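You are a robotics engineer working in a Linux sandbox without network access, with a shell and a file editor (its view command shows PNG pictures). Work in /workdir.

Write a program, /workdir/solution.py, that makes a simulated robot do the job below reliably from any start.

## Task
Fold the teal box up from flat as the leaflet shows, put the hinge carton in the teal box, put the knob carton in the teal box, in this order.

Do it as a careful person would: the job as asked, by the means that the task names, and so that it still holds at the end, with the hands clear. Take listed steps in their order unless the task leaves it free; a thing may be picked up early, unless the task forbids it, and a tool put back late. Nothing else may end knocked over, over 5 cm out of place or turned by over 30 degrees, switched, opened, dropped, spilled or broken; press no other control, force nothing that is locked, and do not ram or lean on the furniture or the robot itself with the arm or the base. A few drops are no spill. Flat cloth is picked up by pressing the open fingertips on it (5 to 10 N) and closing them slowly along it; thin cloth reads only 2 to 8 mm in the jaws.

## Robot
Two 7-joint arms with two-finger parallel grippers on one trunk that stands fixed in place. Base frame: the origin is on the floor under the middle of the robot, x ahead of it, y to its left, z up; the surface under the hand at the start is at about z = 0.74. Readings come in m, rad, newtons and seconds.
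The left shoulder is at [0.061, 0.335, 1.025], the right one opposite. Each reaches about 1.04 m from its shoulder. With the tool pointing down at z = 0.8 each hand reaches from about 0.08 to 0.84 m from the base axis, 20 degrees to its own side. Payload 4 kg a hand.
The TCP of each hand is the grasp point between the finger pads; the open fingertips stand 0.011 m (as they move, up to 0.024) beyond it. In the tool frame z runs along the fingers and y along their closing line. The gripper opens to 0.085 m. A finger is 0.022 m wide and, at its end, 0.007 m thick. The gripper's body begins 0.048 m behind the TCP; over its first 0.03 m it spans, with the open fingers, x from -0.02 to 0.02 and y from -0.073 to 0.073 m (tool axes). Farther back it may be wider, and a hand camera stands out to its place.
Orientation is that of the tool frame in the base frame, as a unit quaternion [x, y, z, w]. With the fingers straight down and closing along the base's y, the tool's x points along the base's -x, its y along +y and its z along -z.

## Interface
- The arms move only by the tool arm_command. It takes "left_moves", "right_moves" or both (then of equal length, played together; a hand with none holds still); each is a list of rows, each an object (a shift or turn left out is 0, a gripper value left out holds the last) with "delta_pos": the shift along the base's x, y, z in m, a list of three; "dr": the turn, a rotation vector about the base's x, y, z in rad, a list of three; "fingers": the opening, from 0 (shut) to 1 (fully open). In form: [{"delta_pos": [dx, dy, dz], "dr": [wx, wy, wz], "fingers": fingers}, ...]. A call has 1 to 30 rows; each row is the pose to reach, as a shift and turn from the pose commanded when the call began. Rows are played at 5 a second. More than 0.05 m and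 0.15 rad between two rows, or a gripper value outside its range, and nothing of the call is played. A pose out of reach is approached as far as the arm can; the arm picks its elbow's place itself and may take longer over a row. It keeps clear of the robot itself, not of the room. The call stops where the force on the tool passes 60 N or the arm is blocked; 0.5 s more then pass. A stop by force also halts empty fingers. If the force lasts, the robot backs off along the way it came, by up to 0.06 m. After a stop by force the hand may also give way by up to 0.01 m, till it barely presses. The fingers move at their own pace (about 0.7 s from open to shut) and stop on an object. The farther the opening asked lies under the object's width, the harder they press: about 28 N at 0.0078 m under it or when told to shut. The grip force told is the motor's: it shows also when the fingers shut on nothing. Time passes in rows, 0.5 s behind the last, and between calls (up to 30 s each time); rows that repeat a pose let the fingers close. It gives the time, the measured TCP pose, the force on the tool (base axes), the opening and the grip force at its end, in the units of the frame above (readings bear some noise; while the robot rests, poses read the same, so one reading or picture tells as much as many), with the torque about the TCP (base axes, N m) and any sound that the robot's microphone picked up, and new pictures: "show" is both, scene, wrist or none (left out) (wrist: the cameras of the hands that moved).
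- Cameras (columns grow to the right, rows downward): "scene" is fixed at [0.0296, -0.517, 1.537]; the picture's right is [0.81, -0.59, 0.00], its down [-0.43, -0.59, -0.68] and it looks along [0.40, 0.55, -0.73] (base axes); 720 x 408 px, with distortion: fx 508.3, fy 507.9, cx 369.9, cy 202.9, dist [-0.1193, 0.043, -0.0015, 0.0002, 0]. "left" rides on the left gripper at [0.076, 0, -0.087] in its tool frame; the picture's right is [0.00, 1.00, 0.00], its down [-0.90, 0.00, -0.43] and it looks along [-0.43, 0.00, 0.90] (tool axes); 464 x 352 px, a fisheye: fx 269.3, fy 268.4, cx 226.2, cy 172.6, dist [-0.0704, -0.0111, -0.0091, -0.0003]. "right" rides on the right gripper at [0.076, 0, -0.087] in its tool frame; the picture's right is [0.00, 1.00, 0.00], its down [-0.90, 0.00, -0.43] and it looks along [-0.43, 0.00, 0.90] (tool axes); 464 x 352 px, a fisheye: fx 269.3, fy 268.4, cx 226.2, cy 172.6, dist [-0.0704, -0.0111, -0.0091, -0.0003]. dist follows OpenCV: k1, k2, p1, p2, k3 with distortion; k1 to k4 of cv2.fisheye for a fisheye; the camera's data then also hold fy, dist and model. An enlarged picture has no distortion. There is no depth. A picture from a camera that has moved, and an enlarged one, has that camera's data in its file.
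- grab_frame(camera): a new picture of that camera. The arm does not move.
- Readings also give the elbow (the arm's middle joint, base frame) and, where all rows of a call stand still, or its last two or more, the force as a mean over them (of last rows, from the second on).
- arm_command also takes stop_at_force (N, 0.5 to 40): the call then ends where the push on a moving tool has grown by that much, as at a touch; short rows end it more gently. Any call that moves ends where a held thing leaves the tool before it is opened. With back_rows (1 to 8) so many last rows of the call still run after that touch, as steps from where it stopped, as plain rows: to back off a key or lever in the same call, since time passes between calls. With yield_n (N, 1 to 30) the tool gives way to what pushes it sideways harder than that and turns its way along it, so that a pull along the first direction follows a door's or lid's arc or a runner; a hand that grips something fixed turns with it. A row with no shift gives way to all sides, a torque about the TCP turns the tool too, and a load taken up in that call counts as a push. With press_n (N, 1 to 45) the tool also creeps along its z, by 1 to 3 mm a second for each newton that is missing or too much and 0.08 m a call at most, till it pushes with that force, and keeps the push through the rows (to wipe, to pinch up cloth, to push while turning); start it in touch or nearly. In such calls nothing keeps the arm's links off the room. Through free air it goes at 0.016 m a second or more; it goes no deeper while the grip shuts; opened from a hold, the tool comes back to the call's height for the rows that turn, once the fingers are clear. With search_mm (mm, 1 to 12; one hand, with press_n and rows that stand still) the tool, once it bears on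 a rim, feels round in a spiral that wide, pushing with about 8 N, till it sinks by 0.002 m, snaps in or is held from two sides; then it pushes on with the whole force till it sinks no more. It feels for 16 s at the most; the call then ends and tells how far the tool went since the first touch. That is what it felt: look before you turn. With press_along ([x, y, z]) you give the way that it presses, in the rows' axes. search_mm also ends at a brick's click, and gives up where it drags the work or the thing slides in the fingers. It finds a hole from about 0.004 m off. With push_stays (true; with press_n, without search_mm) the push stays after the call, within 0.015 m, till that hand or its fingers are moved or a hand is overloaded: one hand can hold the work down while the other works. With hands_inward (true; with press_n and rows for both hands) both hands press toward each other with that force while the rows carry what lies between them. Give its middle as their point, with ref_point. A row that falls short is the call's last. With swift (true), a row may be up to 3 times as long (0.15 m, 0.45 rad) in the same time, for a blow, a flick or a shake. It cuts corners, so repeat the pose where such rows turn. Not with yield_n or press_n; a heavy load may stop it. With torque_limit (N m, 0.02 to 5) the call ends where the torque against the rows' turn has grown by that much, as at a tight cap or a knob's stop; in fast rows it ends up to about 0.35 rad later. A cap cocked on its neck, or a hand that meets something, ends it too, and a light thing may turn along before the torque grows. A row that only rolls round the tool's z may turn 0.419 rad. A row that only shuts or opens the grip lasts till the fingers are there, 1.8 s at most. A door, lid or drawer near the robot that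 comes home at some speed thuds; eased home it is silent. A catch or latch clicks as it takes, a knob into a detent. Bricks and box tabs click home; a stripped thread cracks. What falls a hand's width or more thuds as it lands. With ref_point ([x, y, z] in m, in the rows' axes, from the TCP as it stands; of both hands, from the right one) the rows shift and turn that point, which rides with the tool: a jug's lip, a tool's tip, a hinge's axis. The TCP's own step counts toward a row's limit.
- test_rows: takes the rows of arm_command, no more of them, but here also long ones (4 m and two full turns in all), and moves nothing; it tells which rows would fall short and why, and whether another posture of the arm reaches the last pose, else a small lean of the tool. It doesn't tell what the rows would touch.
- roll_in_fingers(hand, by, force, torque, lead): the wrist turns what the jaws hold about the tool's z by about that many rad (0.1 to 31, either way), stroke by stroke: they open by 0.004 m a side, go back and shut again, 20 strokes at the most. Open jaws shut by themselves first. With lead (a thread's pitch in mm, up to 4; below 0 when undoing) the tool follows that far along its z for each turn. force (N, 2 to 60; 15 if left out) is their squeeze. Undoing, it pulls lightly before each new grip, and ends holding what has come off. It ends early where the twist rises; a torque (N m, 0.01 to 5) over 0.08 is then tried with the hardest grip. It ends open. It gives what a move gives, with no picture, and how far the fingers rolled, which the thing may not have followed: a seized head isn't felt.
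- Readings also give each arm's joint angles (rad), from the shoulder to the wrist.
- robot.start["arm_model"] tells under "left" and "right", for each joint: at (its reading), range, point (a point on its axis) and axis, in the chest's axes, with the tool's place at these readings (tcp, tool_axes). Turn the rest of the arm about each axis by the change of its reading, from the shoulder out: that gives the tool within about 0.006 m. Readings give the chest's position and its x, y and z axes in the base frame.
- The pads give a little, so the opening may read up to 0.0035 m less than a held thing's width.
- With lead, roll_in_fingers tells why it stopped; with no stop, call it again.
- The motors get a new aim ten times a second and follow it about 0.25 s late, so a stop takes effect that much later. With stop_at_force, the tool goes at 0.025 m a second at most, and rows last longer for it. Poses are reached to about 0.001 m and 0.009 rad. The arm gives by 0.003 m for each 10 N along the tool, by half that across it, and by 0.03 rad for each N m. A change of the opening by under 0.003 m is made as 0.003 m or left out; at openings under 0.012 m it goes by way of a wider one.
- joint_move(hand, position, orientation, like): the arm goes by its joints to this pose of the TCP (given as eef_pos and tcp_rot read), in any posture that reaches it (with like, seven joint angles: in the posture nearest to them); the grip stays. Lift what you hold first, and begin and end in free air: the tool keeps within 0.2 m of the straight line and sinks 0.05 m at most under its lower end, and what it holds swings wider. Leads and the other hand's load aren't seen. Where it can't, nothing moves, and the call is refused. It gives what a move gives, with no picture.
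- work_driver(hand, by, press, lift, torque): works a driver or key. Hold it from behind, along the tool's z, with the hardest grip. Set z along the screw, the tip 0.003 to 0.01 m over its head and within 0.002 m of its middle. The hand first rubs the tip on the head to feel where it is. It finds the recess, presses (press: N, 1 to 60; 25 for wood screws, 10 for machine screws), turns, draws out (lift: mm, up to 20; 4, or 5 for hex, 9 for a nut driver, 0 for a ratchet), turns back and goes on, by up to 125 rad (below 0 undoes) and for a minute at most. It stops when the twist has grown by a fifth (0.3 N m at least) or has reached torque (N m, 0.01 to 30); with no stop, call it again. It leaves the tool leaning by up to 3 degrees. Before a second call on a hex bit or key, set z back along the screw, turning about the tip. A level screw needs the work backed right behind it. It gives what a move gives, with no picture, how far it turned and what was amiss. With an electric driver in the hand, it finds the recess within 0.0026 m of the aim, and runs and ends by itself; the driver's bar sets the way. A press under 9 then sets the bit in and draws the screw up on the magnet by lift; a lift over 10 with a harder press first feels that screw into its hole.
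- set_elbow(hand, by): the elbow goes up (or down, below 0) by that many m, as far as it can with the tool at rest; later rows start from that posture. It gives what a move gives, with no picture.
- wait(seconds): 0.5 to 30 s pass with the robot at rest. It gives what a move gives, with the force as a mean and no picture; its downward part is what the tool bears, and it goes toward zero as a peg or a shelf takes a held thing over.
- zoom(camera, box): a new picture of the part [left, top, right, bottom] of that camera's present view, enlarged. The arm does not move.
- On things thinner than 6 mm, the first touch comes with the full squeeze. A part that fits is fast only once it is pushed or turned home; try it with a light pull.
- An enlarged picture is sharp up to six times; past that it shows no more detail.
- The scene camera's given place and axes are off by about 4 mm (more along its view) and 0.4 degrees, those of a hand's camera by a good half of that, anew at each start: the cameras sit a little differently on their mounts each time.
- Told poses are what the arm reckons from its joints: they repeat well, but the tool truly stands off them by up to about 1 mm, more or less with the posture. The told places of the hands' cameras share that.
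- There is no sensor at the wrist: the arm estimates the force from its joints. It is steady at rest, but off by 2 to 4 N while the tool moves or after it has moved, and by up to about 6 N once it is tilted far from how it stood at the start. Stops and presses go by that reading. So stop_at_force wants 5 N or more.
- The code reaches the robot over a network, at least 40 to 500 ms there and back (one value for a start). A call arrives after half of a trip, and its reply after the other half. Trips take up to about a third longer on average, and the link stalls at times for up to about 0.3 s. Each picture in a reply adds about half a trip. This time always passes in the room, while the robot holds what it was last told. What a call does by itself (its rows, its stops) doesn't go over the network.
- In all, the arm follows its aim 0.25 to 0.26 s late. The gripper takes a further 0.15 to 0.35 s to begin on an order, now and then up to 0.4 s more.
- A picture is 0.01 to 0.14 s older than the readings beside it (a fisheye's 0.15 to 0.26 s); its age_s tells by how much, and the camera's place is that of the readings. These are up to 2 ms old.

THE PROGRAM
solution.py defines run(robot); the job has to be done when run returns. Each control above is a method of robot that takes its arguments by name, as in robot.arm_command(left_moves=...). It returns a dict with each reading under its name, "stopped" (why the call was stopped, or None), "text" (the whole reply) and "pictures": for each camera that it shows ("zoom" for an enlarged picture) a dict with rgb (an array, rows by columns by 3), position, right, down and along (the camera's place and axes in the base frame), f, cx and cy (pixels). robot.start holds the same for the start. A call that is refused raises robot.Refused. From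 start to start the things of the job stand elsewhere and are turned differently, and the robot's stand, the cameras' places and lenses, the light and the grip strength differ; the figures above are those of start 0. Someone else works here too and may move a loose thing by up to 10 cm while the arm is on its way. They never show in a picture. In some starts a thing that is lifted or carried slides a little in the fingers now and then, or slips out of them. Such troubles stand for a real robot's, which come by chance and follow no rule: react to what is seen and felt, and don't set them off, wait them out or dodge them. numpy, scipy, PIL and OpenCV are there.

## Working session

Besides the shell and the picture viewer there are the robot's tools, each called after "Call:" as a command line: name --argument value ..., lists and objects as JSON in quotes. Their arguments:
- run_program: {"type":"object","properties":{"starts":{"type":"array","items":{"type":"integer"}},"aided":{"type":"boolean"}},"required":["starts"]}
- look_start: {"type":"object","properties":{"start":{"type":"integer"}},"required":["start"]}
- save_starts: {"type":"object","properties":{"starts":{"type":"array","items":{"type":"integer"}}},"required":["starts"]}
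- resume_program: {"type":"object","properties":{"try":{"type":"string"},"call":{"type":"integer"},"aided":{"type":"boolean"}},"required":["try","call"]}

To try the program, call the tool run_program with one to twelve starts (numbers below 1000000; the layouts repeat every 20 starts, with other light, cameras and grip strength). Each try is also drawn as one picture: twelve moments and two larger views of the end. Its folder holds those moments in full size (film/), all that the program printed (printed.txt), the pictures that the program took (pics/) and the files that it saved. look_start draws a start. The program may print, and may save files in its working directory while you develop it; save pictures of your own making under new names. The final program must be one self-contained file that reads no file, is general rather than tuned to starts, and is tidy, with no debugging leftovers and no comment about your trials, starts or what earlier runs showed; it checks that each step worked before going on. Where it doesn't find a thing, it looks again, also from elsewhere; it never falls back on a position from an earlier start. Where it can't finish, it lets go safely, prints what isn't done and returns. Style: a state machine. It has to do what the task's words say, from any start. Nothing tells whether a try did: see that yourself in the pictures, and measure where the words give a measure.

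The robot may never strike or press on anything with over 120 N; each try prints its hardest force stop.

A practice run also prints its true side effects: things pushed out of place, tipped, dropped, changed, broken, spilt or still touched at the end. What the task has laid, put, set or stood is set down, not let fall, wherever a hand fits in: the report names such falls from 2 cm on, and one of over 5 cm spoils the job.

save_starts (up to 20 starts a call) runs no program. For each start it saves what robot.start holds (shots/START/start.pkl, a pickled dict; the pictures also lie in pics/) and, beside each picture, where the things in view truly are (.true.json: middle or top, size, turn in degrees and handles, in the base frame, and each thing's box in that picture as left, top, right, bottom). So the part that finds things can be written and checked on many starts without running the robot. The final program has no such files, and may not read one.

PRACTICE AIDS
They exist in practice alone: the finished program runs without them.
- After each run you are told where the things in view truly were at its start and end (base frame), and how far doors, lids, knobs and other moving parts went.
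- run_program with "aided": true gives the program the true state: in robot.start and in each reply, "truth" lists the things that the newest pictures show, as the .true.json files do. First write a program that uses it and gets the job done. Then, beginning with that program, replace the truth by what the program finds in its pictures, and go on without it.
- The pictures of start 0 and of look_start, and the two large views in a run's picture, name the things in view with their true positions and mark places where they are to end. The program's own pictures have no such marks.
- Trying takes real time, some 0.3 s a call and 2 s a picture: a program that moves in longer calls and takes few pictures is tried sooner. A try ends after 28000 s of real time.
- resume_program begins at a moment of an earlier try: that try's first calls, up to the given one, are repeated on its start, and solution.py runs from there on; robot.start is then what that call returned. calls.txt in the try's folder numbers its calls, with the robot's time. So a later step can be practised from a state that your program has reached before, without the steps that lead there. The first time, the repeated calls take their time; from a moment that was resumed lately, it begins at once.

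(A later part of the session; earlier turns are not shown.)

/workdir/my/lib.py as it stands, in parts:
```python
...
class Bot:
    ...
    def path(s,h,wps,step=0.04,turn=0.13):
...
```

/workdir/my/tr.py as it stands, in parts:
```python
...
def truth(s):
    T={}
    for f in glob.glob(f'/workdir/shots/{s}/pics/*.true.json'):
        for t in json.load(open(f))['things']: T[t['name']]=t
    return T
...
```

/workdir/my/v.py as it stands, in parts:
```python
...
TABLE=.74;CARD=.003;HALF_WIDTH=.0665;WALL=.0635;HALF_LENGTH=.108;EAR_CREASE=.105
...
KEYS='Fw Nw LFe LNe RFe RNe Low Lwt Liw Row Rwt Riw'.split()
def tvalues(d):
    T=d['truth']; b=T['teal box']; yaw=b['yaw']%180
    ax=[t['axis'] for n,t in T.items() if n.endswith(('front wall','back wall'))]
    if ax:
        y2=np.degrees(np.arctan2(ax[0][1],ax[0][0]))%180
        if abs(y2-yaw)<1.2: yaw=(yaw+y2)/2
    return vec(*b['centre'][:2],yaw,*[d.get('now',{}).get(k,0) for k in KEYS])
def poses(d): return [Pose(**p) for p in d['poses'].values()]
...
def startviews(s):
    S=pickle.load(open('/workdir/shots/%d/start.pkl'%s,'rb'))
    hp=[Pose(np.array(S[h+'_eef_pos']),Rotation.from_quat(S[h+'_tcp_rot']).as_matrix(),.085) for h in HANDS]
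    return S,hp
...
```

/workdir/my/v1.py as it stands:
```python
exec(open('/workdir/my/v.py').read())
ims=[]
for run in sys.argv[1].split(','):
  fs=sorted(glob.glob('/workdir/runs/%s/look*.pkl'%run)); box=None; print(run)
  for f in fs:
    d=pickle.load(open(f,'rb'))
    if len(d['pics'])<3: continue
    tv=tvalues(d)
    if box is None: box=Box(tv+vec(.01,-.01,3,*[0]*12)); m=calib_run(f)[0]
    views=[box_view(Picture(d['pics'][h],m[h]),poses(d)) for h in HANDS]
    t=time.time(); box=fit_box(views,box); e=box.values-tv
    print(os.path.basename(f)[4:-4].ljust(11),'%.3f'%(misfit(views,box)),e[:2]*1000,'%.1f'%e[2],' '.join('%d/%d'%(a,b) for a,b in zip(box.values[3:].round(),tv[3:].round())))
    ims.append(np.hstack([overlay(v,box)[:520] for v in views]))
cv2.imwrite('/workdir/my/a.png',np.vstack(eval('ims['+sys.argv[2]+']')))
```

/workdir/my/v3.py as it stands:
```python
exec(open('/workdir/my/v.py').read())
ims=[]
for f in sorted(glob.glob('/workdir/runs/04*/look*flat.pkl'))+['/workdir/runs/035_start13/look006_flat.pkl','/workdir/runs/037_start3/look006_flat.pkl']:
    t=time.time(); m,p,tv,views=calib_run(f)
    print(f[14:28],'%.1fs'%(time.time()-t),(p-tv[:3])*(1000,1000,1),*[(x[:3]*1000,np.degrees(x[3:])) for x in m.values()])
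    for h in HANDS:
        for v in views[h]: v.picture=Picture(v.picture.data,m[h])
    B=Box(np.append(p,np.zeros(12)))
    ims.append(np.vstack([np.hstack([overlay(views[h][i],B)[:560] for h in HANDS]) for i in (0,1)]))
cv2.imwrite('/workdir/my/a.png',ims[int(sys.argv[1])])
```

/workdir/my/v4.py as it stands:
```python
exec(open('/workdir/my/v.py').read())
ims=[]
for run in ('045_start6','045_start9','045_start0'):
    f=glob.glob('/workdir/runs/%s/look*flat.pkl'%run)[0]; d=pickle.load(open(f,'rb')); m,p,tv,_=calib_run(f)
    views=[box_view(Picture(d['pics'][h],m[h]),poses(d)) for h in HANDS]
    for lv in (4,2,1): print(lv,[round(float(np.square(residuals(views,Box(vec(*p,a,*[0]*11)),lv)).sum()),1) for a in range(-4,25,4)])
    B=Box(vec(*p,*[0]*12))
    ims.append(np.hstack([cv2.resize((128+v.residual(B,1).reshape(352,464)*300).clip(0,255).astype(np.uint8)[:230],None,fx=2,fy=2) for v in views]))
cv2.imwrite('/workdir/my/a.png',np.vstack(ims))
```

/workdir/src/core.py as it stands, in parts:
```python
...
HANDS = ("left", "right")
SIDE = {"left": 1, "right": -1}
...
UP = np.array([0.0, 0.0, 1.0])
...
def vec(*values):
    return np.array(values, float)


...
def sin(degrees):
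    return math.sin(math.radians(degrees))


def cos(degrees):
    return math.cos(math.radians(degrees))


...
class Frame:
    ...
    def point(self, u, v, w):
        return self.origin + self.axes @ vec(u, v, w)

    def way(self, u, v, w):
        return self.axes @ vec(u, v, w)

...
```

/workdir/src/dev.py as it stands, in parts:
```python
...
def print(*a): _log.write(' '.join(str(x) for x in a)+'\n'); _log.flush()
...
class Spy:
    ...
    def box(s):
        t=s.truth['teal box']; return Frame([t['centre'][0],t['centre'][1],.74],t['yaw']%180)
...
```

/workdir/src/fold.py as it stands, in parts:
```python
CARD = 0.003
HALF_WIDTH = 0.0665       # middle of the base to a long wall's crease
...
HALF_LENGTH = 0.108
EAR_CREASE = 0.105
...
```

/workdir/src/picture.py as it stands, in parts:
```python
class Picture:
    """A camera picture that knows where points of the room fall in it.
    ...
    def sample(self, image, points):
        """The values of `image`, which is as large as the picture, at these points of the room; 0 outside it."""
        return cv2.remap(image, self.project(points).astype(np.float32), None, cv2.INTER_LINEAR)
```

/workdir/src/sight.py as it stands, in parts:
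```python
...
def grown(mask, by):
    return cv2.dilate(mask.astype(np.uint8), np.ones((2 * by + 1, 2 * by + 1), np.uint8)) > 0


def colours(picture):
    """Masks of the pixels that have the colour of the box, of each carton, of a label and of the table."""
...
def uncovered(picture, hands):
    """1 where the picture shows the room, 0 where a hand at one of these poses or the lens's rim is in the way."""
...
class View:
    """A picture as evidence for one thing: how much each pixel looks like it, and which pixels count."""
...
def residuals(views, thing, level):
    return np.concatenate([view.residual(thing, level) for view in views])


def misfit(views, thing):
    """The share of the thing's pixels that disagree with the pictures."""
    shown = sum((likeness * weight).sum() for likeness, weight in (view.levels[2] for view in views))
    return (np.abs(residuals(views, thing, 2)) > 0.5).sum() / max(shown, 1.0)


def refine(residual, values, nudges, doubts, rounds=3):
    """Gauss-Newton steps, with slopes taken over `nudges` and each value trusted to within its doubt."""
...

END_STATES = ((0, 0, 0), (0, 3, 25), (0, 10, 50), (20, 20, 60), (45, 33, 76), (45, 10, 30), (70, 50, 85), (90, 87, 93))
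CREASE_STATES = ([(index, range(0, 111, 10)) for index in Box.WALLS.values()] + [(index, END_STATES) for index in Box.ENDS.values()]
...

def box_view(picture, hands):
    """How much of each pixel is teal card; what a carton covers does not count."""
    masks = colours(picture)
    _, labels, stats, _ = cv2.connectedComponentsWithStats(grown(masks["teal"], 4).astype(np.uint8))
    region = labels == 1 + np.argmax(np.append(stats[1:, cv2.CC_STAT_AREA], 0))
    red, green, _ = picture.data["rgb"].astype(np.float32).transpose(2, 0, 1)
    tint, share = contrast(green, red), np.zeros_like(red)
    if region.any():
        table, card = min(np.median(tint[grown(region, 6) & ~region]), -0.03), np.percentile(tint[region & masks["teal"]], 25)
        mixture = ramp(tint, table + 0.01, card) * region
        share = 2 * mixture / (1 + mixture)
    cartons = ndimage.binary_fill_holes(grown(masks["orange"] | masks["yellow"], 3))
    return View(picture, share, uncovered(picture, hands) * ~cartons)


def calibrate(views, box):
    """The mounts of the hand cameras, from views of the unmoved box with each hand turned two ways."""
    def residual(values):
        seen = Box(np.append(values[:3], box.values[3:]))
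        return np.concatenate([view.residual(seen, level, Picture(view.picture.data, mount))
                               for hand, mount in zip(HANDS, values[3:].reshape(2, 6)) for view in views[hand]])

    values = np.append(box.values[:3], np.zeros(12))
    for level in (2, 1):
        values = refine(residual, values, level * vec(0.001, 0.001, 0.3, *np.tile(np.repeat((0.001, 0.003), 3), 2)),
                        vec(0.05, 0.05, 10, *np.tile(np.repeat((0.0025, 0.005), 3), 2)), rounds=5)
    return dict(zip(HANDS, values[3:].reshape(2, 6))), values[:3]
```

View /workdir/my/a.png

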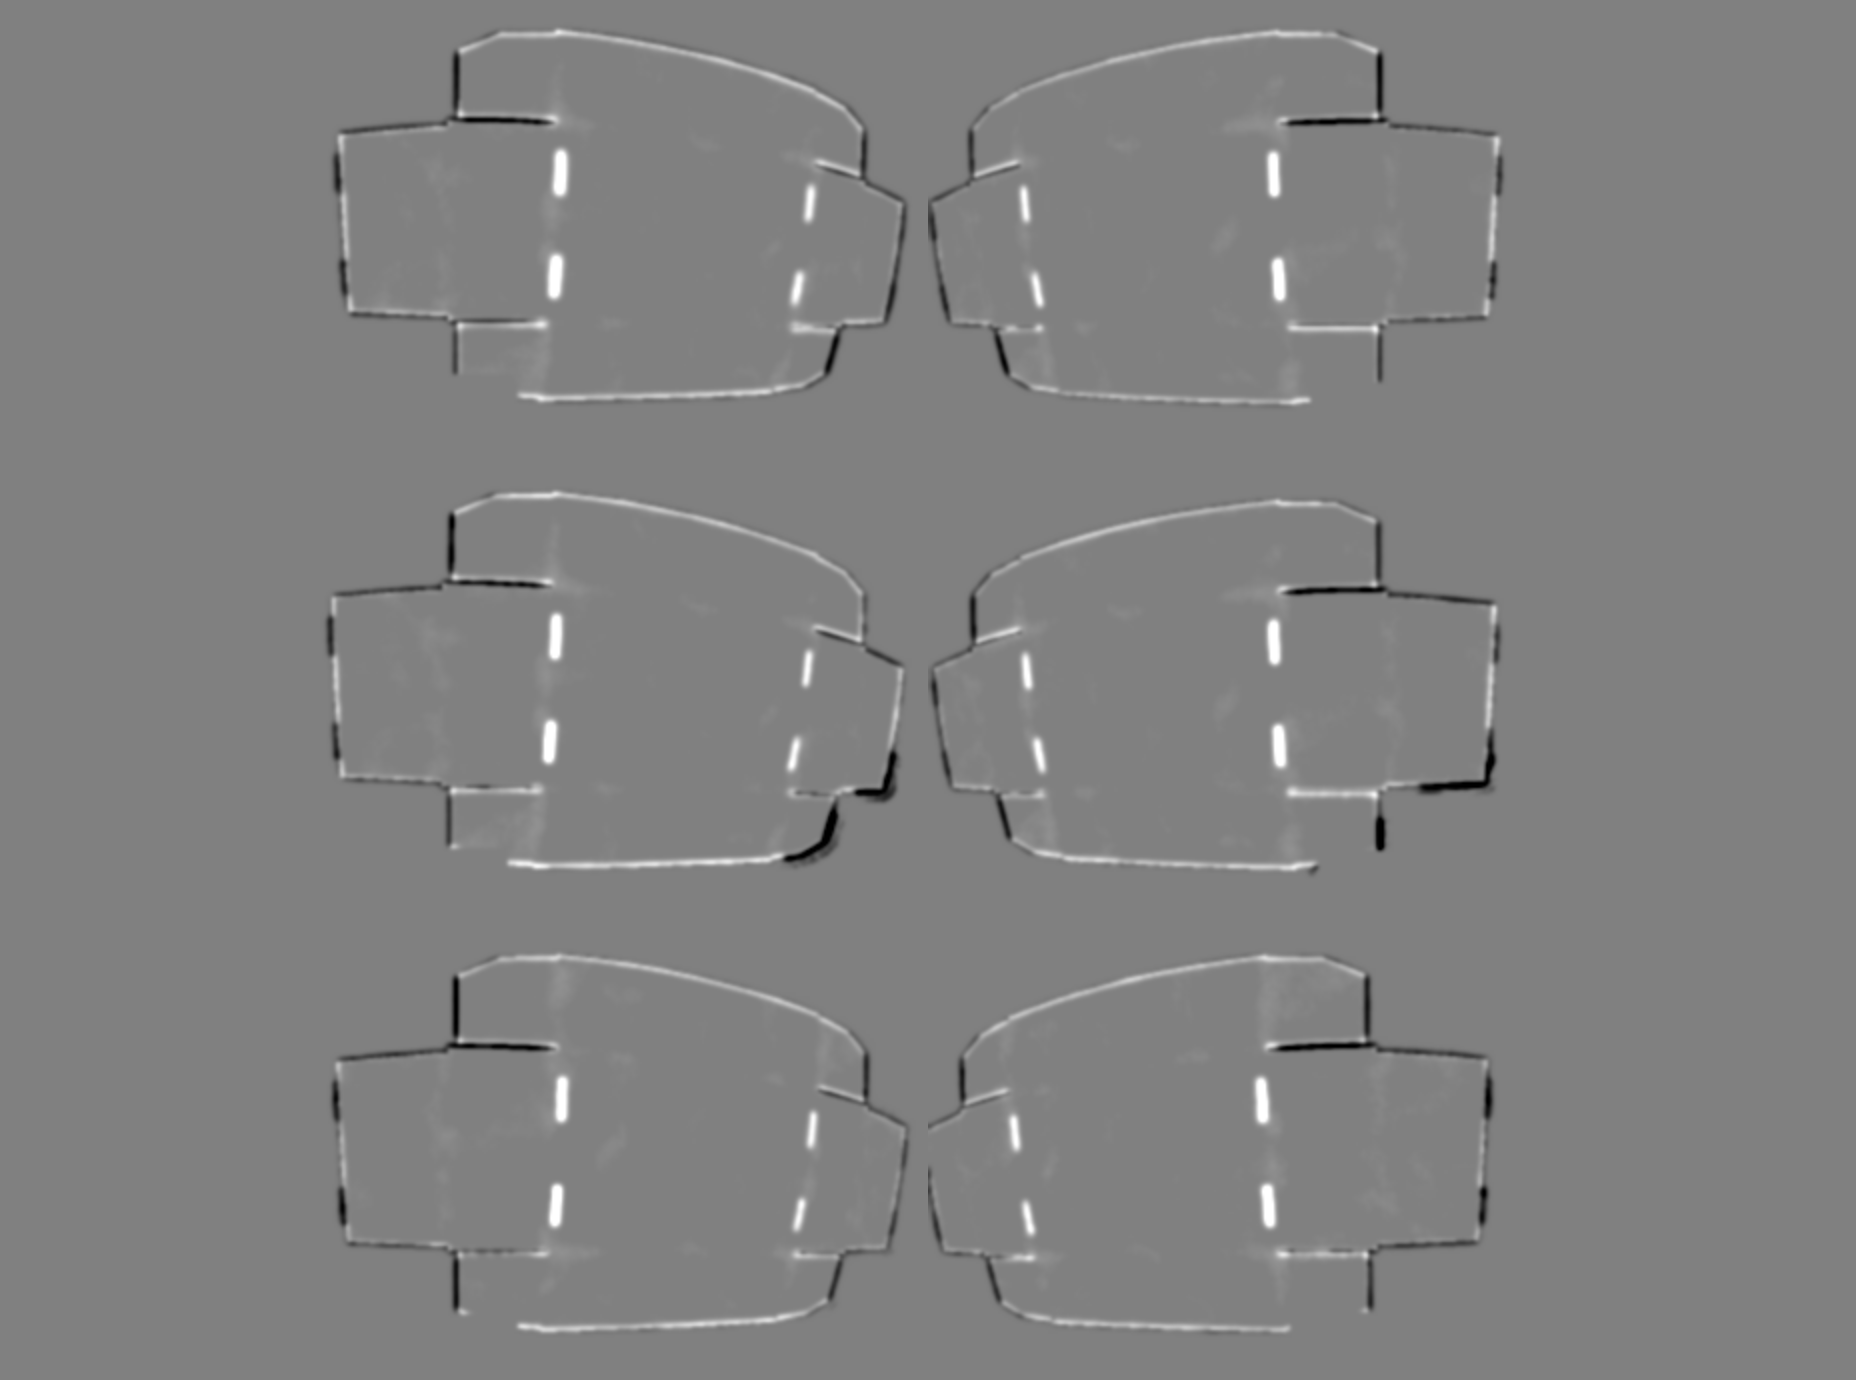

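```bash
cd /workdir && cat > src/model.py <<'EOF'


def polygon(*corners):
    """An outline with its sides cut into short pieces, so that they can bend in a picture."""
    corners = np.array(corners, float)
    return np.vstack([np.linspace(a, b, math.ceil(np.linalg.norm(b - a) / 0.025), endpoint=False)
                      for a, b in zip(corners, np.roll(corners, -1, axis=0))])


def flap(length, root, tip):
    """Outline (away from the crease, along it) of a panel with these half widths at its crease and at its free edge."""
    return polygon((0, -root), (length, -tip), (length, tip), (0, root))


def cut_edge(*corners):
    """The strip between a panel's two faces along these corners of its outline."""
    return polygon(*[(*corner, CARD / 2) for corner in corners], *[(*corner, -CARD / 2) for corner in corners[::-1]])


BASE_PANEL = flap(2 * HALF_LENGTH, HALF_WIDTH, HALF_WIDTH)
SLOT = flap(0.0035, 0.013, 0.013) - (0.00175, 0)
WALL_PANEL = flap(0.0625, EAR_CREASE, EAR_CREASE)
WALL_EDGE = cut_edge((0.0625, -EAR_CREASE), (0.0625, EAR_CREASE))
EAR_CORNERS = ((0, 0.061), (0.035, 0.0585), (0.0605, 0.0465), (0.0605, 0.002))
EAR_PANEL = polygon((0, 0.002), *EAR_CORNERS)
EAR_EDGE = cut_edge(*EAR_CORNERS[:3])
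END_PANELS = (flap(0.0635, HALF_WIDTH, HALF_WIDTH), flap(0.0068, 0.063, 0.063), flap(0.0605, 0.063, 0.06))


class Box(Frame):
    """The box as last seen: x, y and yaw, then how far each crease is folded, in m and degrees."""

    WALLS = {-1: 3, 1: 4}
    EARS = {("left", -1): 5, ("left", 1): 6, ("right", -1): 7, ("right", 1): 8}
    ENDS = {"left": [9, 10], "right": [11, 12]}

    def __init__(self, values):
        super().__init__((values[0], values[1], TABLE), values[2])
        self.values = values

    def wall(self, side):
        return self.values[self.WALLS[side]]

    def ear(self, hand, side):
        return self.values[self.EARS[hand, side]]

    def end(self, hand):
        """How far the outer wall at this hand's end is raised, and how far the inner wall is rolled over it."""
        return self.values[self.ENDS[hand]]

    def wall_axes(self, side):
        """The ways up a long wall and square to it, inward."""
        angle = self.wall(side)
        return self.way(0, side * cos(angle), sin(angle)), self.way(0, -side * sin(angle), cos(angle))

    def panels(self):
        """Each panel's crease, its axes (away from the crease, along it, square to the card), outline and cut edge."""
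        u, v, _ = self.axes.T
        for side in self.WALLS:
            crease, (rise, inward) = self.point(0, side * HALF_WIDTH, CARD / 2), self.wall_axes(side)
            yield crease, (rise, u, inward), WALL_PANEL, WALL_EDGE
            for hand in HANDS:
                along, angle = SIDE[hand] * u, self.ear(hand, side)
                axes = along * cos(angle) + inward * sin(angle), rise, inward * cos(angle) - along * sin(angle)
                yield crease + along * EAR_CREASE, axes, EAR_PANEL, EAR_EDGE
        for hand in HANDS:
            along, crease = SIDE[hand] * u, self.point(SIDE[hand] * HALF_LENGTH, 0, CARD / 2)
            raised, rolled = self.end(hand)
            for angle, outline in zip((raised, raised + rolled / 2, raised + rolled), END_PANELS):
                away = along * cos(angle) + UP * sin(angle)
                yield crease, (away, v, UP * cos(angle) - along * sin(angle)), outline, None
                crease = crease + away * outline[:, 0].max()

    def shapes(self, eye):
        """Outlines to paint one over the other as seen from `eye`, each with whether it is teal."""
        flat = self.axes.T[:2]
        layers = [(0.0, [(self.point(-HALF_LENGTH, 0, CARD) + BASE_PANEL @ flat, True)]
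                   + [(self.point(u, v, CARD) + SLOT @ flat, False) for u in (-0.1, 0.1) for v in (-0.036, 0.036)])]
        for crease, axes, outline, edge in self.panels():
            axes = np.array(axes)
            middle, near = crease + outline @ axes[:2], axes[2] * math.copysign(CARD / 2, axes[2] @ (eye - crease))
            rim = [] if edge is None else [(crease + edge @ axes, False)]
            layers.append((middle[:, 2].max(), [(middle - near, True), *rim, (middle + near, True)]))
        return [shape for _, shapes in sorted(layers, key=lambda layer: layer[0]) for shape in shapes]
EOF
python3 - <<'EOF'
s=open('src/sight.py').read()
a=s.index('END_STATES ='); b=s.index('def box_view')
s=s[:a]+'''WALL_STATES = [(angle, 0, 0) for angle in (0, 16, 30, 45, 60, 70, 80, 90, 100)]
END_STATES = ((0, 0), (0, 25), (0, 60), (20, 80), (45, 110), (45, 40), (70, 135), (90, 180))
CREASE_STATES = ([([index, Box.EARS["left", side], Box.EARS["right", side]], WALL_STATES) for side, index in Box.WALLS.items()]
                 + [(index, range(60, 101, 10)) for index in Box.WALLS.values()]
                 + [(index, END_STATES) for index in Box.ENDS.values()]
                 + [(index, range(-15, 121, 15)) for index in Box.EARS.values()])


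def fit_box(views, box):
    """The place and the crease angles, near those of `box`, that explain the views best."""
    def residual(values):
        return residuals(views, Box(values), level)

    values = box.values
    for level in View.LEVELS:
        for index, states in CREASE_STATES:
            trials = np.tile(values, (len(states) + 1, 1))
            trials[1:, index] = states
            values = min(trials, key=lambda trial: np.square(residual(trial)).sum() + (trial != values).any())
        values = refine(residual, values, level * vec(0.001, 0.001, 0.4, *[1.5] * 10), vec(0.05, 0.05, 15, *[12] * 10))
    return Box(values)


'''+s[b:]
open('src/sight.py','w').write(s)
s=open('my/v.py').read()
s=s.replace("return vec(*b['centre'][:2],yaw,*[d.get('now',{}).get(k,0) for k in KEYS])","a=[d.get('now',{}).get(k,0) for k in KEYS]; return vec(*b['centre'][:2],yaw,*a[:7],a[7]+a[8],a[9],a[10]+a[11])")
open('my/v.py','w').write(s)
EOF
sed -i 's/\[0\]\*11/[0]*9/; s/\[0\]\*12/[0]*10/; s/zeros(12)/zeros(10)/' my/v1.py my/v3.py my/v4.py; python3 my/v3.py 1 | sed 's/array//g'; python3 my/v4.py;  python3 my/v1.py 045_start6,045_start9,045_start0,045_start17,041_start7 0:13:5
```

```text
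041_start0/loo 1.1s [ 0.4 -1.1  0.1] (([ 2. , -0.3,  0.7]), ([ 0.2, -0.1, -0.1])) (([ 2.6, -0.5,  2.8]), ([0.3, 0.3, 0.2]))
041_start6/loo 0.9s [0.1 0.2 0.2] (([ 1.4,  1.7, -3.8]), ([-0.4,  0. ,  0. ])) (([-2. ,  1.4,  0.9]), ([-0. , -0.1, -0.1]))
041_start7/loo 1.1s [-0.9  0.3  0.1] (([ 4. ,  1.4, -2.9]), ([ 0. , -0.4,  0.4])) (([-0.7,  0.6, -0.4]), ([-0. , -0.2, -0.1]))
041_start9/loo 1.2s [1.3 0.6 0.1] (([3.4, 0.6, 0.7]), ([-0. ,  0.3, -0.3])) (([-3.8, -0.9, -5.1]), ([0.2, 0.1, 0. ]))
045_start0/loo 1.0s [ 0.4 -1.1  0.1] (([ 2. , -0.3,  0.7]), ([ 0.2, -0.1, -0.1])) (([ 2.6, -0.5,  2.8]), ([0.3, 0.3, 0.2]))
045_start17/lo 0.6s [1.6 0.2 0.2] (([ 2.1,  2.1, -5.1]), ([-0.1, -0. , -0.2])) (([1. , 0.5, 4.3]), ([-0.2,  0.1, -0. ]))
045_start6/loo 0.6s [-0.1  0.3  0.2] (([ 1.7,  2.5, -3.8]), ([-0.3, -0. ,  0. ])) (([-2.2,  1.1,  0.9]), ([-0.1, -0.1, -0.1]))
045_start9/loo 0.7s [1.2 0.7 0. ] (([3.6, 0.3, 0.5]), ([-0.1,  0.3, -0.3])) (([-3.7, -0.8, -5.1]), ([0.2, 0.1, 0. ]))
035_start13/lo 1.0s [-1.9 -0.5 -0.1] (([-2.7,  2.2,  2. ]), ([-0.4,  0.2,  0.2])) (([ 1.1, -2. ,  0.4]), ([-0.2, -0.4, -0.3]))
037_start3/loo 1.1s [-1.2 -0.4  0.1] (([-2. ,  0.8,  1.8]), ([-0.3,  0.4,  0.1])) (([ 4.7, -1. , -1.7]), ([-0.2, -0.2, -0.2]))
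4 [5.1, 5.7, 6.6, 7.9, 7.2, 8.4, 8.5, 10.5]
2 [25.6, 25.8, 31.8, 36.8, 39.1, 41.8, 46.9, 66.8]
1 [213.8, 203.1, 221.7, 252.9, 264.8, 279.7, 324.9, 461.5]
4 [5.8, 6.3, 7.8, 8.9, 9.1, 9.5, 9.6, 11.5]
2 [39.9, 38.9, 43.6, 49.7, 53.6, 55.6, 64.8, 83.3]
1 [322.1, 303.9, 323.1, 350.3, 365.4, 386.4, 446.5, 592.0]
4 [4.2, 4.6, 5.9, 6.6, 7.7, 7.1, 7.5, 9.5]
2 [22.5, 22.7, 28.1, 32.9, 36.9, 38.4, 45.8, 64.2]
1 [198.5, 185.7, 209.9, 238.6, 253.3, 269.2, 321.3, 454.3]
045_start6
008_flat    0.000 [-0.2  0.4] 0.2 -1/0 -1/0 0/0 2/0 1/0 2/0 0/0 -1/0 -2/0 4/0
026_bit     0.000 [ 0.1 -0.4] 0.3 16/18 0/0 2/0 1/0 3/0 1/0 0/0 1/0 -1/0 3/0
043_wall    0.000 [-0.  0.] -0.1 84/84 0/0 0/-1 1/0 -1/-1 2/0 -1/0 2/0 0/0 1/0
062_bit     0.000 [ 0.5 -0.2] 0.2 82/82 17/17 0/-1 1/0 -1/-1 3/0 0/0 1/0 0/0 0/0
078_wall    0.000 [ 0.5 -0.1] -0.1 82/82 85/85 -1/-1 -10/-9 -1/-1 -9/-9 0/0 0/0 1/0 -2/0
094_ear     0.000 [0.8 0.1] 0.2 77/77 85/85 -1/-1 -10/-9 81/80 -10/-9 0/0 0/0 2/0 -3/0
109_ear     0.000 [0. 0.] 0.2 73/73 85/85 85/82 -10/-9 82/80 -10/-9 0/0 0/0 2/0 -4/0
124_ear     0.000 [-0. -1.] 0.0 74/73 77/77 84/82 84/82 82/80 -10/-9 1/0 -1/0 2/0 -4/0
138_ear     0.000 [0.7 0.3] 0.3 74/73 76/76 85/82 84/82 82/80 83/82 0/0 0/0 1/0 -1/0
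155_endbit  0.000 [0.7 0.2] 0.1 73/73 76/76 84/82 84/82 82/79 83/82 -1/0 32/28 2/0 -4/0
192_end     0.001 [-0.3  0. ] 0.3 88/88 92/91 89/90 90/90 81/79 84/82 90/90 176/179 1/0 -1/0
208_endbit  0.000 [0.2 0. ] 0.3 88/88 91/91 88/90 91/90 82/79 85/82 90/90 176/179 -2/0 29/23
235_end     0.000 [-0.9  1.2] 0.2 88/89 92/89 89/90 92/90 86/90 91/90 91/90 175/179 90/90 177/179
256_in      0.050 [-0.3  0.9] 0.1 89/89 91/89 87/90 93/90 87/90 92/90 90/90 178/179 90/90 176/179
279_in      0.046 [-0.6  0.9] 0.1 88/89 91/89 90/90 93/90 91/90 92/90 90/90 178/179 90/90 176/179
045_start9
009_flat    0.000 [1.3 0.8] 0.0 -1/0 -1/0 2/0 1/0 0/0 6/0 -1/0 2/0 2/0 -2/0
027_bit     0.000 [1.3 0. ] 0.3 17/18 -1/0 2/0 2/0 1/0 5/0 -1/0 2/0 2/0 -1/0
045_wall    0.000 [1.5 0.3] 0.0 86/86 -1/0 -8/-11 2/0 -4/-11 6/0 0/0 0/0 2/0 -2/0
062_bit     0.000 [1.1 0.7] -0.1 84/84 17/16 -9/-11 0/0 -10/-11 8/0 -1/0 2/0 1/0 1/0
079_wall    0.000 [0.7 0.1] -0.1 84/84 85/85 -10/-11 -9/-8 -10/-11 -8/-8 1/0 -1/0 -1/0 4/0
096_ear     0.000 [1.5 0.8] -0.0 78/78 85/85 -10/-11 -9/-8 82/79 -8/-8 1/0 -2/0 2/0 -1/0
110_ear     0.000 [1.  0.3] -0.0 75/75 85/85 81/80 -9/-8 82/79 -9/-8 0/0 0/0 2/0 -1/0
124_ear     0.000 [ 0.5 -0.5] -0.1 75/75 77/78 81/80 80/79 83/79 -8/-8 1/0 -1/0 2/0 -2/0
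139_ear     0.001 [0.9 0.3] -0.1 76/75 76/76 81/80 80/79 82/79 80/80 2/0 -4/0 5/0 -6/0
156_endbit  0.001 [ 1.3 -0.2] -0.0 75/75 76/76 81/80 80/79 82/79 81/80 -1/0 32/28 4/0 -6/0
190_end     0.003 [-0.9  1.4] 0.6 88/91 93/91 90/90 91/90 78/74 79/76 89/90 176/179 4/0 -7/0
207_endbit  0.002 [-1.   0.9] 0.8 89/91 93/91 89/90 91/90 78/74 80/76 90/90 177/179 2/0 28/26
250_end     0.001 [-1.3  1.7] 0.6 89/91 93/91 89/90 92/90 -3/65 84/80 89/90 177/179 0/1 33/29
272_in      0.015 [-1.1  1.8] 0.8 89/91 93/91 90/90 92/90 70/65 83/80 89/90 177/179 1/1 33/29
294_in      0.017 [-0.9  1.9] 0.9 89/91 93/91 85/90 92/90 68/65 83/80 89/90 177/179 0/1 33/29
045_start0
008_flat    0.000 [ 0.5 -1.2] 0.1 -2/0 0/0 1/0 0/0 2/0 1/0 0/0 0/0 0/0 0/0
025_bit     0.000 [ 0.1 -1. ] 0.1 18/18 0/0 2/0 1/0 2/0 1/0 1/0 -1/0 1/0 -1/0
042_wall    0.000 [ 0.3 -1.3] 0.1 86/85 0/0 -7/-8 2/0 -7/-8 1/0 1/0 -1/0 0/0 0/0
059_bit     0.000 [ 0.5 -1.5] -0.2 83/83 17/17 -7/-8 0/0 -8/-8 2/0 1/0 -1/0 0/0 1/0
073_wall    0.000 [ 0.5 -1.5] 0.2 83/83 84/85 -8/-8 -9/-8 -8/-8 -9/-8 2/0 -3/0 1/0 -1/0
089_ear     0.000 [ 0.3 -0.4] -0.1 78/77 84/85 -8/-8 -10/-8 80/79 -9/-8 2/0 -3/0 1/0 -1/0
103_ear     0.000 [ 0.  -0.5] -0.0 75/74 84/85 84/82 -9/-8 80/79 -9/-8 1/0 -2/0 1/0 -2/0
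117_ear     0.000 [ 0.6 -1.1] -0.1 75/74 77/78 84/82 80/79 80/79 -9/-8 2/0 -4/0 2/0 -4/0
132_ear     0.001 [ 0.6 -0.6] 0.0 75/74 75/76 84/82 80/79 80/79 81/80 2/0 -4/0 1/0 -2/0
148_endbit  0.001 [ 0.1 -1.5] 0.1 75/74 75/76 84/82 80/79 80/79 81/80 0/0 30/31 2/0 -3/0
184_end     0.001 [-1.3 -0.7] 0.7 87/88 92/91 88/90 90/90 77/76 79/78 90/90 177/179 1/0 1/0
201_endbit  0.001 [-0. -0.] 0.6 88/88 91/90 87/90 90/90 77/76 79/78 90/90 177/179 1/0 27/27
045_start17
008_flat    0.000 [1.5 0.2] 0.2 1/0 0/0 0/0 1/0 1/0 1/0 1/0 -1/0 0/0 2/0
025_bit     0.000 [1.4 0. ] 0.3 17/19 0/0 1/0 1/0 2/0 0/0 -1/0 3/0 0/0 1/0
042_wall    0.000 [ 2.  -0.1] 0.4 85/84 1/0 -5/-7 1/0 -6/-7 1/0 1/0 0/0 1/0 -1/0
059_bit     0.000 [1.9 0. ] 0.1 84/83 2/0 -6/-7 0/0 -7/-7 -1/0 0/0 0/0 1/0 -1/0
072_wall    0.000 [ 2.2 -0.1] 0.1 84/83 2/0 -7/-7 0/0 -7/-7 1/0 0/0 0/0 1/0 -2/0
088_ear     0.000 [ 1.6 -0.1] -0.0 77/77 2/0 81/79 1/0 -7/-7 -1/0 1/0 0/0 2/0 -3/0
101_ear     0.000 [ 2.4 -0.2] 0.1 75/75 2/0 81/79 1/0 81/80 0/0 0/0 1/0 2/0 -4/0
041_start7
008_flat    0.000 [-1.   0.1] -0.0 -2/0 0/0 2/0 2/0 0/0 1/0 0/0 0/0 -1/0 1/0
023_bit     0.000 [-0.8  0.4] 0.1 17/19 0/0 3/0 1/0 2/0 1/0 1/0 0/0 -1/0 2/0
038_wall    0.000 [-0.8  0.4] 0.0 85/84 0/0 -4/-5 2/0 -4/-5 1/0 0/0 1/0 1/0 -1/0
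054_bit     0.000 [-1.3  0.3] -0.3 83/83 19/17 -5/-5 0/0 -5/-5 0/0 0/0 1/0 -2/0 4/0
067_wall    0.000 [-0.8  0.2] -0.0 83/83 83/84 -5/-5 -1/-1 -5/-5 0/-1 1/0 -1/0 1/0 -2/0
081_ear     0.000 [-0.5 -0.3] 0.0 77/76 83/84 -5/-5 -1/-1 80/80 -1/-1 1/0 -2/0 1/0 -1/0
093_ear     0.000 [-0.9 -0.5] 0.0 75/74 83/84 82/80 -1/-1 81/80 -1/-1 2/0 -2/0 0/0 -1/0
105_ear     0.000 [-0.5 -0.6] -0.1 75/74 76/76 82/80 80/79 81/79 -1/-1 4/0 -6/0 0/0 0/0
117_ear     0.001 [-0.2 -0.4] -0.2 74/74 74/74 82/79 80/79 81/79 84/84 3/0 -5/0 2/0 -5/0
132_endbit  0.000 [-0.5  0.3] -0.3 74/74 74/74 82/79 80/79 81/79 85/84 0/0 29/28 2/0 -4/0
162_end     0.001 [-3.2  0.7] -0.1 88/90 92/90 86/90 90/90 79/77 85/82 90/90 178/179 -1/0 2/0
177_endbit  0.001 [-2.6  0.5] 0.4 89/90 92/90 88/90 91/90 79/77 84/82 90/90 178/179 -2/0 28/26
217_end     0.001 [-3.6  1.4] 0.2 88/91 94/91 86/90 90/90 81/80 86/84 90/90 178/179 1/3 30/26
```

```bash
cd /workdir && sed -i 's/range(-15, 121, 15)/range(-12, 121, 6)/' src/sight.py && cat >> src/model.py <<'EOF'


@dataclass(frozen=True)
class CartonKind:
    name: str
    colour: str
    size: tuple

    def stances(self):
        """Length, width and height when it lies flat, on its side or on its end."""
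        length, width, height = self.size
        return (length, width, height), (length, height, width), (width, height, length)


CARTONS = (CartonKind("hinge carton", "orange", (0.095, 0.052, 0.028)), CartonKind("knob carton", "yellow", (0.08, 0.045, 0.028)))


class Carton(Frame):
    """A carton as last seen: x, y and z of the middle of its underside, and the yaw of its length."""

    def __init__(self, values, size):
        super().__init__(values[:3], values[3])
        self.values = values
        self.length, self.width, self.height = self.size = size

    def corners(self, w=0.0):
        return [self.point(u * self.length / 2, v * self.width / 2, w) for u, v in ((1, 1), (-1, 1), (-1, -1), (1, -1))]

    def shapes(self, eye):
        low, high = self.corners(), self.corners(self.height)
        return [(polygon(*face), True) for face in [high] + [(low[i - 1], low[i], high[i], high[i - 1]) for i in range(4)]]
EOF
cat >> src/sight.py <<'EOF'


def table_grid(cell, height=0.0):
    """Points a `cell` apart over all of the table that the hands can reach; rows run along x, columns along y."""
    return np.stack(np.broadcast_arrays(np.arange(0.1, 0.95, cell)[:, None], np.arange(-0.75, 0.75, cell), TABLE + height), axis=-1)


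def search_box(pictures, folds):
    """Where on the table a box folded this far fits the teal of the pictures best, or None."""
    cell = 0.005
    grid = table_grid(cell)
    evidence = sum(picture.sample(masks["teal"].astype(np.float32) - masks["wood"], grid)
                   for picture, masks in zip(pictures, map(colours, pictures)))
    best, most = None, 0.4
    for yaw in range(0, 180, 3):
        inside = np.zeros((121, 121), np.uint8)
        for points, _ in Box(vec(0, 0, yaw, *folds)).shapes(UP):
            cv2.fillPoly(inside, [np.rint(points[:, 1::-1] / cell + 60).astype(np.int32)], 1)
        template = (2.0 * inside - grown(inside, 3)) / inside.sum()
        scores = cv2.filter2D(evidence, -1, template, borderType=cv2.BORDER_CONSTANT)
        if scores.max() > most:
            best, most = Box(vec(*grid.reshape(-1, 3)[scores.argmax(), :2], yaw, *folds)), scores.max()
    return best


def carton_sightings(picture, hands, kind):
    """Each patch of the carton's colour and about its size, as a view with a first guess of x, y, z and yaw."""
    masks = colours(picture)
    grid = table_grid(0.0025, kind.size[2] / 2)
    free = uncovered(picture, hands)
    count, labels, stats, _ = cv2.connectedComponentsWithStats(grown(masks[kind.colour], 2).astype(np.uint8))
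    for label in 1 + np.flatnonzero(stats[1:, cv2.CC_STAT_AREA] > 200):
        pixels = cv2.findNonZero(((labels == label) & masks[kind.colour]).astype(np.uint8))
        patch = cv2.fillConvexPoly(np.zeros_like(free), cv2.convexHull(pixels), 1.0)
        places = grid[picture.sample(patch, grid) > 0.5][:, :2]
        known = (masks[kind.colour] | grown(masks["white"], 3))[patch > 0].mean()
        backdrop = (masks["wood"] | masks["teal"])[grown(patch, 9) & ~grown(patch, 3) & (free > 0)]
        if 0.4 < len(places) * 0.0025 ** 2 / (kind.size[0] * kind.size[1]) < 3.5 and known > 0.7 and backdrop.sum() > 0.5 * backdrop.size:
            spread = np.linalg.eigh(np.cov(places.T))[1][:, 1]
            yield View(picture, patch, free), vec(*places.mean(axis=0), TABLE, math.degrees(math.atan2(spread[1], spread[0])))


def fit_carton(views, guess, kind):
    """The stance and place near the guess that explain the views best."""
    def fitted(size, turn):
        values = guess + vec(0, 0, 0, turn)
        for level in (4, 2, 1):
            values = refine(lambda values: residuals(views, Carton(values, size), level), values, level * vec(0.001, 0.001, 0.001, 1.5),
                            vec(0.03, 0.03, 0.02 if len(views) > 1 else 0.0005, 40), rounds=4)
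        return Carton(values, size)

    best = None
    for size in kind.stances():
        for turn in (0, 60, 120):
            carton = fitted(size, turn)
            if best is None or misfit(views, carton) < misfit(views, best) - 0.01:
                best = carton
            if misfit(views, best) < 0.02:
                return best
    return best
EOF
cat > my/v5.py <<'EOF'
exec(open('/workdir/my/v.py').read())
sys.path.insert(0,'/workdir/my'); from tr import truth
for s in range(20):
    S,hp=startviews(s); T=truth(s); pics={c:Picture(p) for c,p in S['pictures'].items()}
    t=time.time(); b=search_box(list(pics.values()),np.zeros(10)); tb=T['teal box']
    o='%d box %s'%(s,None if b is None else (b.values[:3]-(*tb['centre'][:2],tb['yaw']%180))*(1000,1000,1))
    for k in CARTONS:
        tk=T[k.name]; o+=' | '+k.name[0]
        for c,p in pics.items():
            for v,g in carton_sightings(p,hp,k):
                C=fit_carton([v],g,k); e=(C.values-(*tk['centre'][:2],.74,tk['yaw']+90))
                o+=' %s:%d,%d,%d m%.2f%s'%(c[0],*(e[:2]*1000).round(),round((e[3]+90)%180-90),misfit([v],C),'' if C.size==k.size else ' ST')
    print(o,'%.1fs'%(time.time()-t))
EOF
python3 my/v5.py
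```

```text
0 box [5. 1. 1.] | h s:-4,2,0 m0.00 r:4,-4,2 m0.00 l:2,-3,0 m0.00 | k r:2,-6,0 m0.00 l:0,-5,-5 m0.00 0.7s
1 box [-1. -1.  0.] | h s:5,2,1 m0.00 r:-6,1,-2 m0.00 l:-4,-3,0 m0.00 | k s:17,-29,-28 m0.54 r:-3,3,0 m0.00 2.0s
2 box [4. 2. 1.] | h s:-3,0,-1 m0.00 l:3,0,-1 m0.00 | k s:1,1,-1 m0.00 r:-3,-7,0 m0.00 0.6s
3 box [-2. -5. -2.] | h s:-4,-8,-1 m0.00 r:-1,-8,0 m0.00 l:-4,-4,0 m0.04 | k s:-3,-24,-7 m0.02 r:-1,-4,0 m0.00 1.4s
4 box [-4. -1.  0.] | h s:-4,1,1 m0.00 r:13,-3,-23 m0.00 l:-2,-1,1 m0.00 | k s:-6,0,2 m0.00 r:-4,0,-1 m0.01 0.9s
5 box [-3.  2.  0.] | h s:-4,6,1 m0.00 r:517,285,-87 m0.37 ST l:-2,0,0 m0.00 | k s:1,7,8 m0.00 r:-2,-1,0 m0.00 1.5s
6 box [ 3. -3. -1.] | h s:4,-15,1 m0.00 r:328,-1005,49 m0.24 ST l:-5,-4,0 m0.00 | k r:12,11,32 m0.00 1.6s
7 box [ 0. -2. -1.] | h s:1,-4,1 m0.00 l:-4,-2,1 m0.00 | k s:3,-19,3 m0.00 r:-3,2,-1 m0.00 0.9s
8 box [-3.  0.  1.] | h s:2,-9,2 m0.00 l:-4,2,0 m0.00 | k s:8,-17,-5 m0.00 r:-5,1,0 m0.00 0.9s
9 box [-1. -9.  1.] | h l:1,-6,-1 m0.00 | k s:-1,-8,-2 m0.00 r:4,0,0 m0.00 l:1,-12,-3 m0.00 0.9s
10 box [-2.  0. -1.] | h s:-1,3,1 m0.00 r:0,-5,-1 m0.00 | k s:0,-2,1 m0.00 r:-3,-1,1 m0.00 0.8s
11 box [ 1. -1.  1.] | h r:3,-6,4 m0.00 r:385,272,16 m0.22 ST l:-2,-5,0 m0.00 | k s:-9,-3,1 m0.00 r:2,-2,0 m0.00 l:-2,5,-7 m0.06 ST 2.3s
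12 box [ 0. -5.  0.] | h r:2,-7,2 m0.00 l:0,-1,1 m0.00 | k s:2,-5,1 m0.00 r:0,-7,0 m0.00 0.6s
13 box [-1.  4.  1.] | h s:21,65,0 m2.34 ST s:-3,-8,-2 m0.78 r:1,5,1 m0.00 l:-7,-1,1 m0.00 | k s:3,7,0 m0.00 r:-1,1,2 m0.00 3.0s
14 box [ 5. -2. -1.] | h s:8,-2,0 m0.00 l:4,3,-1 m0.00 | k s:12,-13,0 m0.00 r:0,1,0 m0.00 0.7s
15 box [1. 6. 0.] | h s:1,10,2 m0.00 r:1,-3,1 m0.00 l:0,-1,1 m0.00 | k s:-19,31,-74 m1.14 ST r:1,-1,0 m0.00 1.8s
16 box [1. 2. 0.] | h r:3,2,-4 m0.00 l:-1,-2,0 m0.00 | k s:-1,5,-2 m0.00 r:2,0,0 m0.00 0.8s
17 box [ 2. -4.  0.] | h s:3,-5,-1 m0.00 r:0,1,0 m0.00 l:0,-2,0 m0.00 | k s:10,-22,6 m0.00 r:1,-4,1 m0.00 1.0s
18 box [-2. -1.  2.] | h s:-11,-11,-2 m0.00 l:-1,-5,0 m0.00 | k s:-7,-6,-1 m0.00 r:-2,0,0 m0.00 l:2,-2,0 m0.00 1.0s
19 box [ 4. -2. -2.] | h s:3,1,1 m0.00 r:2,2,0 m0.09 r:454,322,70 m0.73 ST l:1,-3,0 m0.00 | k s:3,8,-5 m0.29 r:2,-2,0 m0.00 l:0,-2,1 m0.19 3.6s
```

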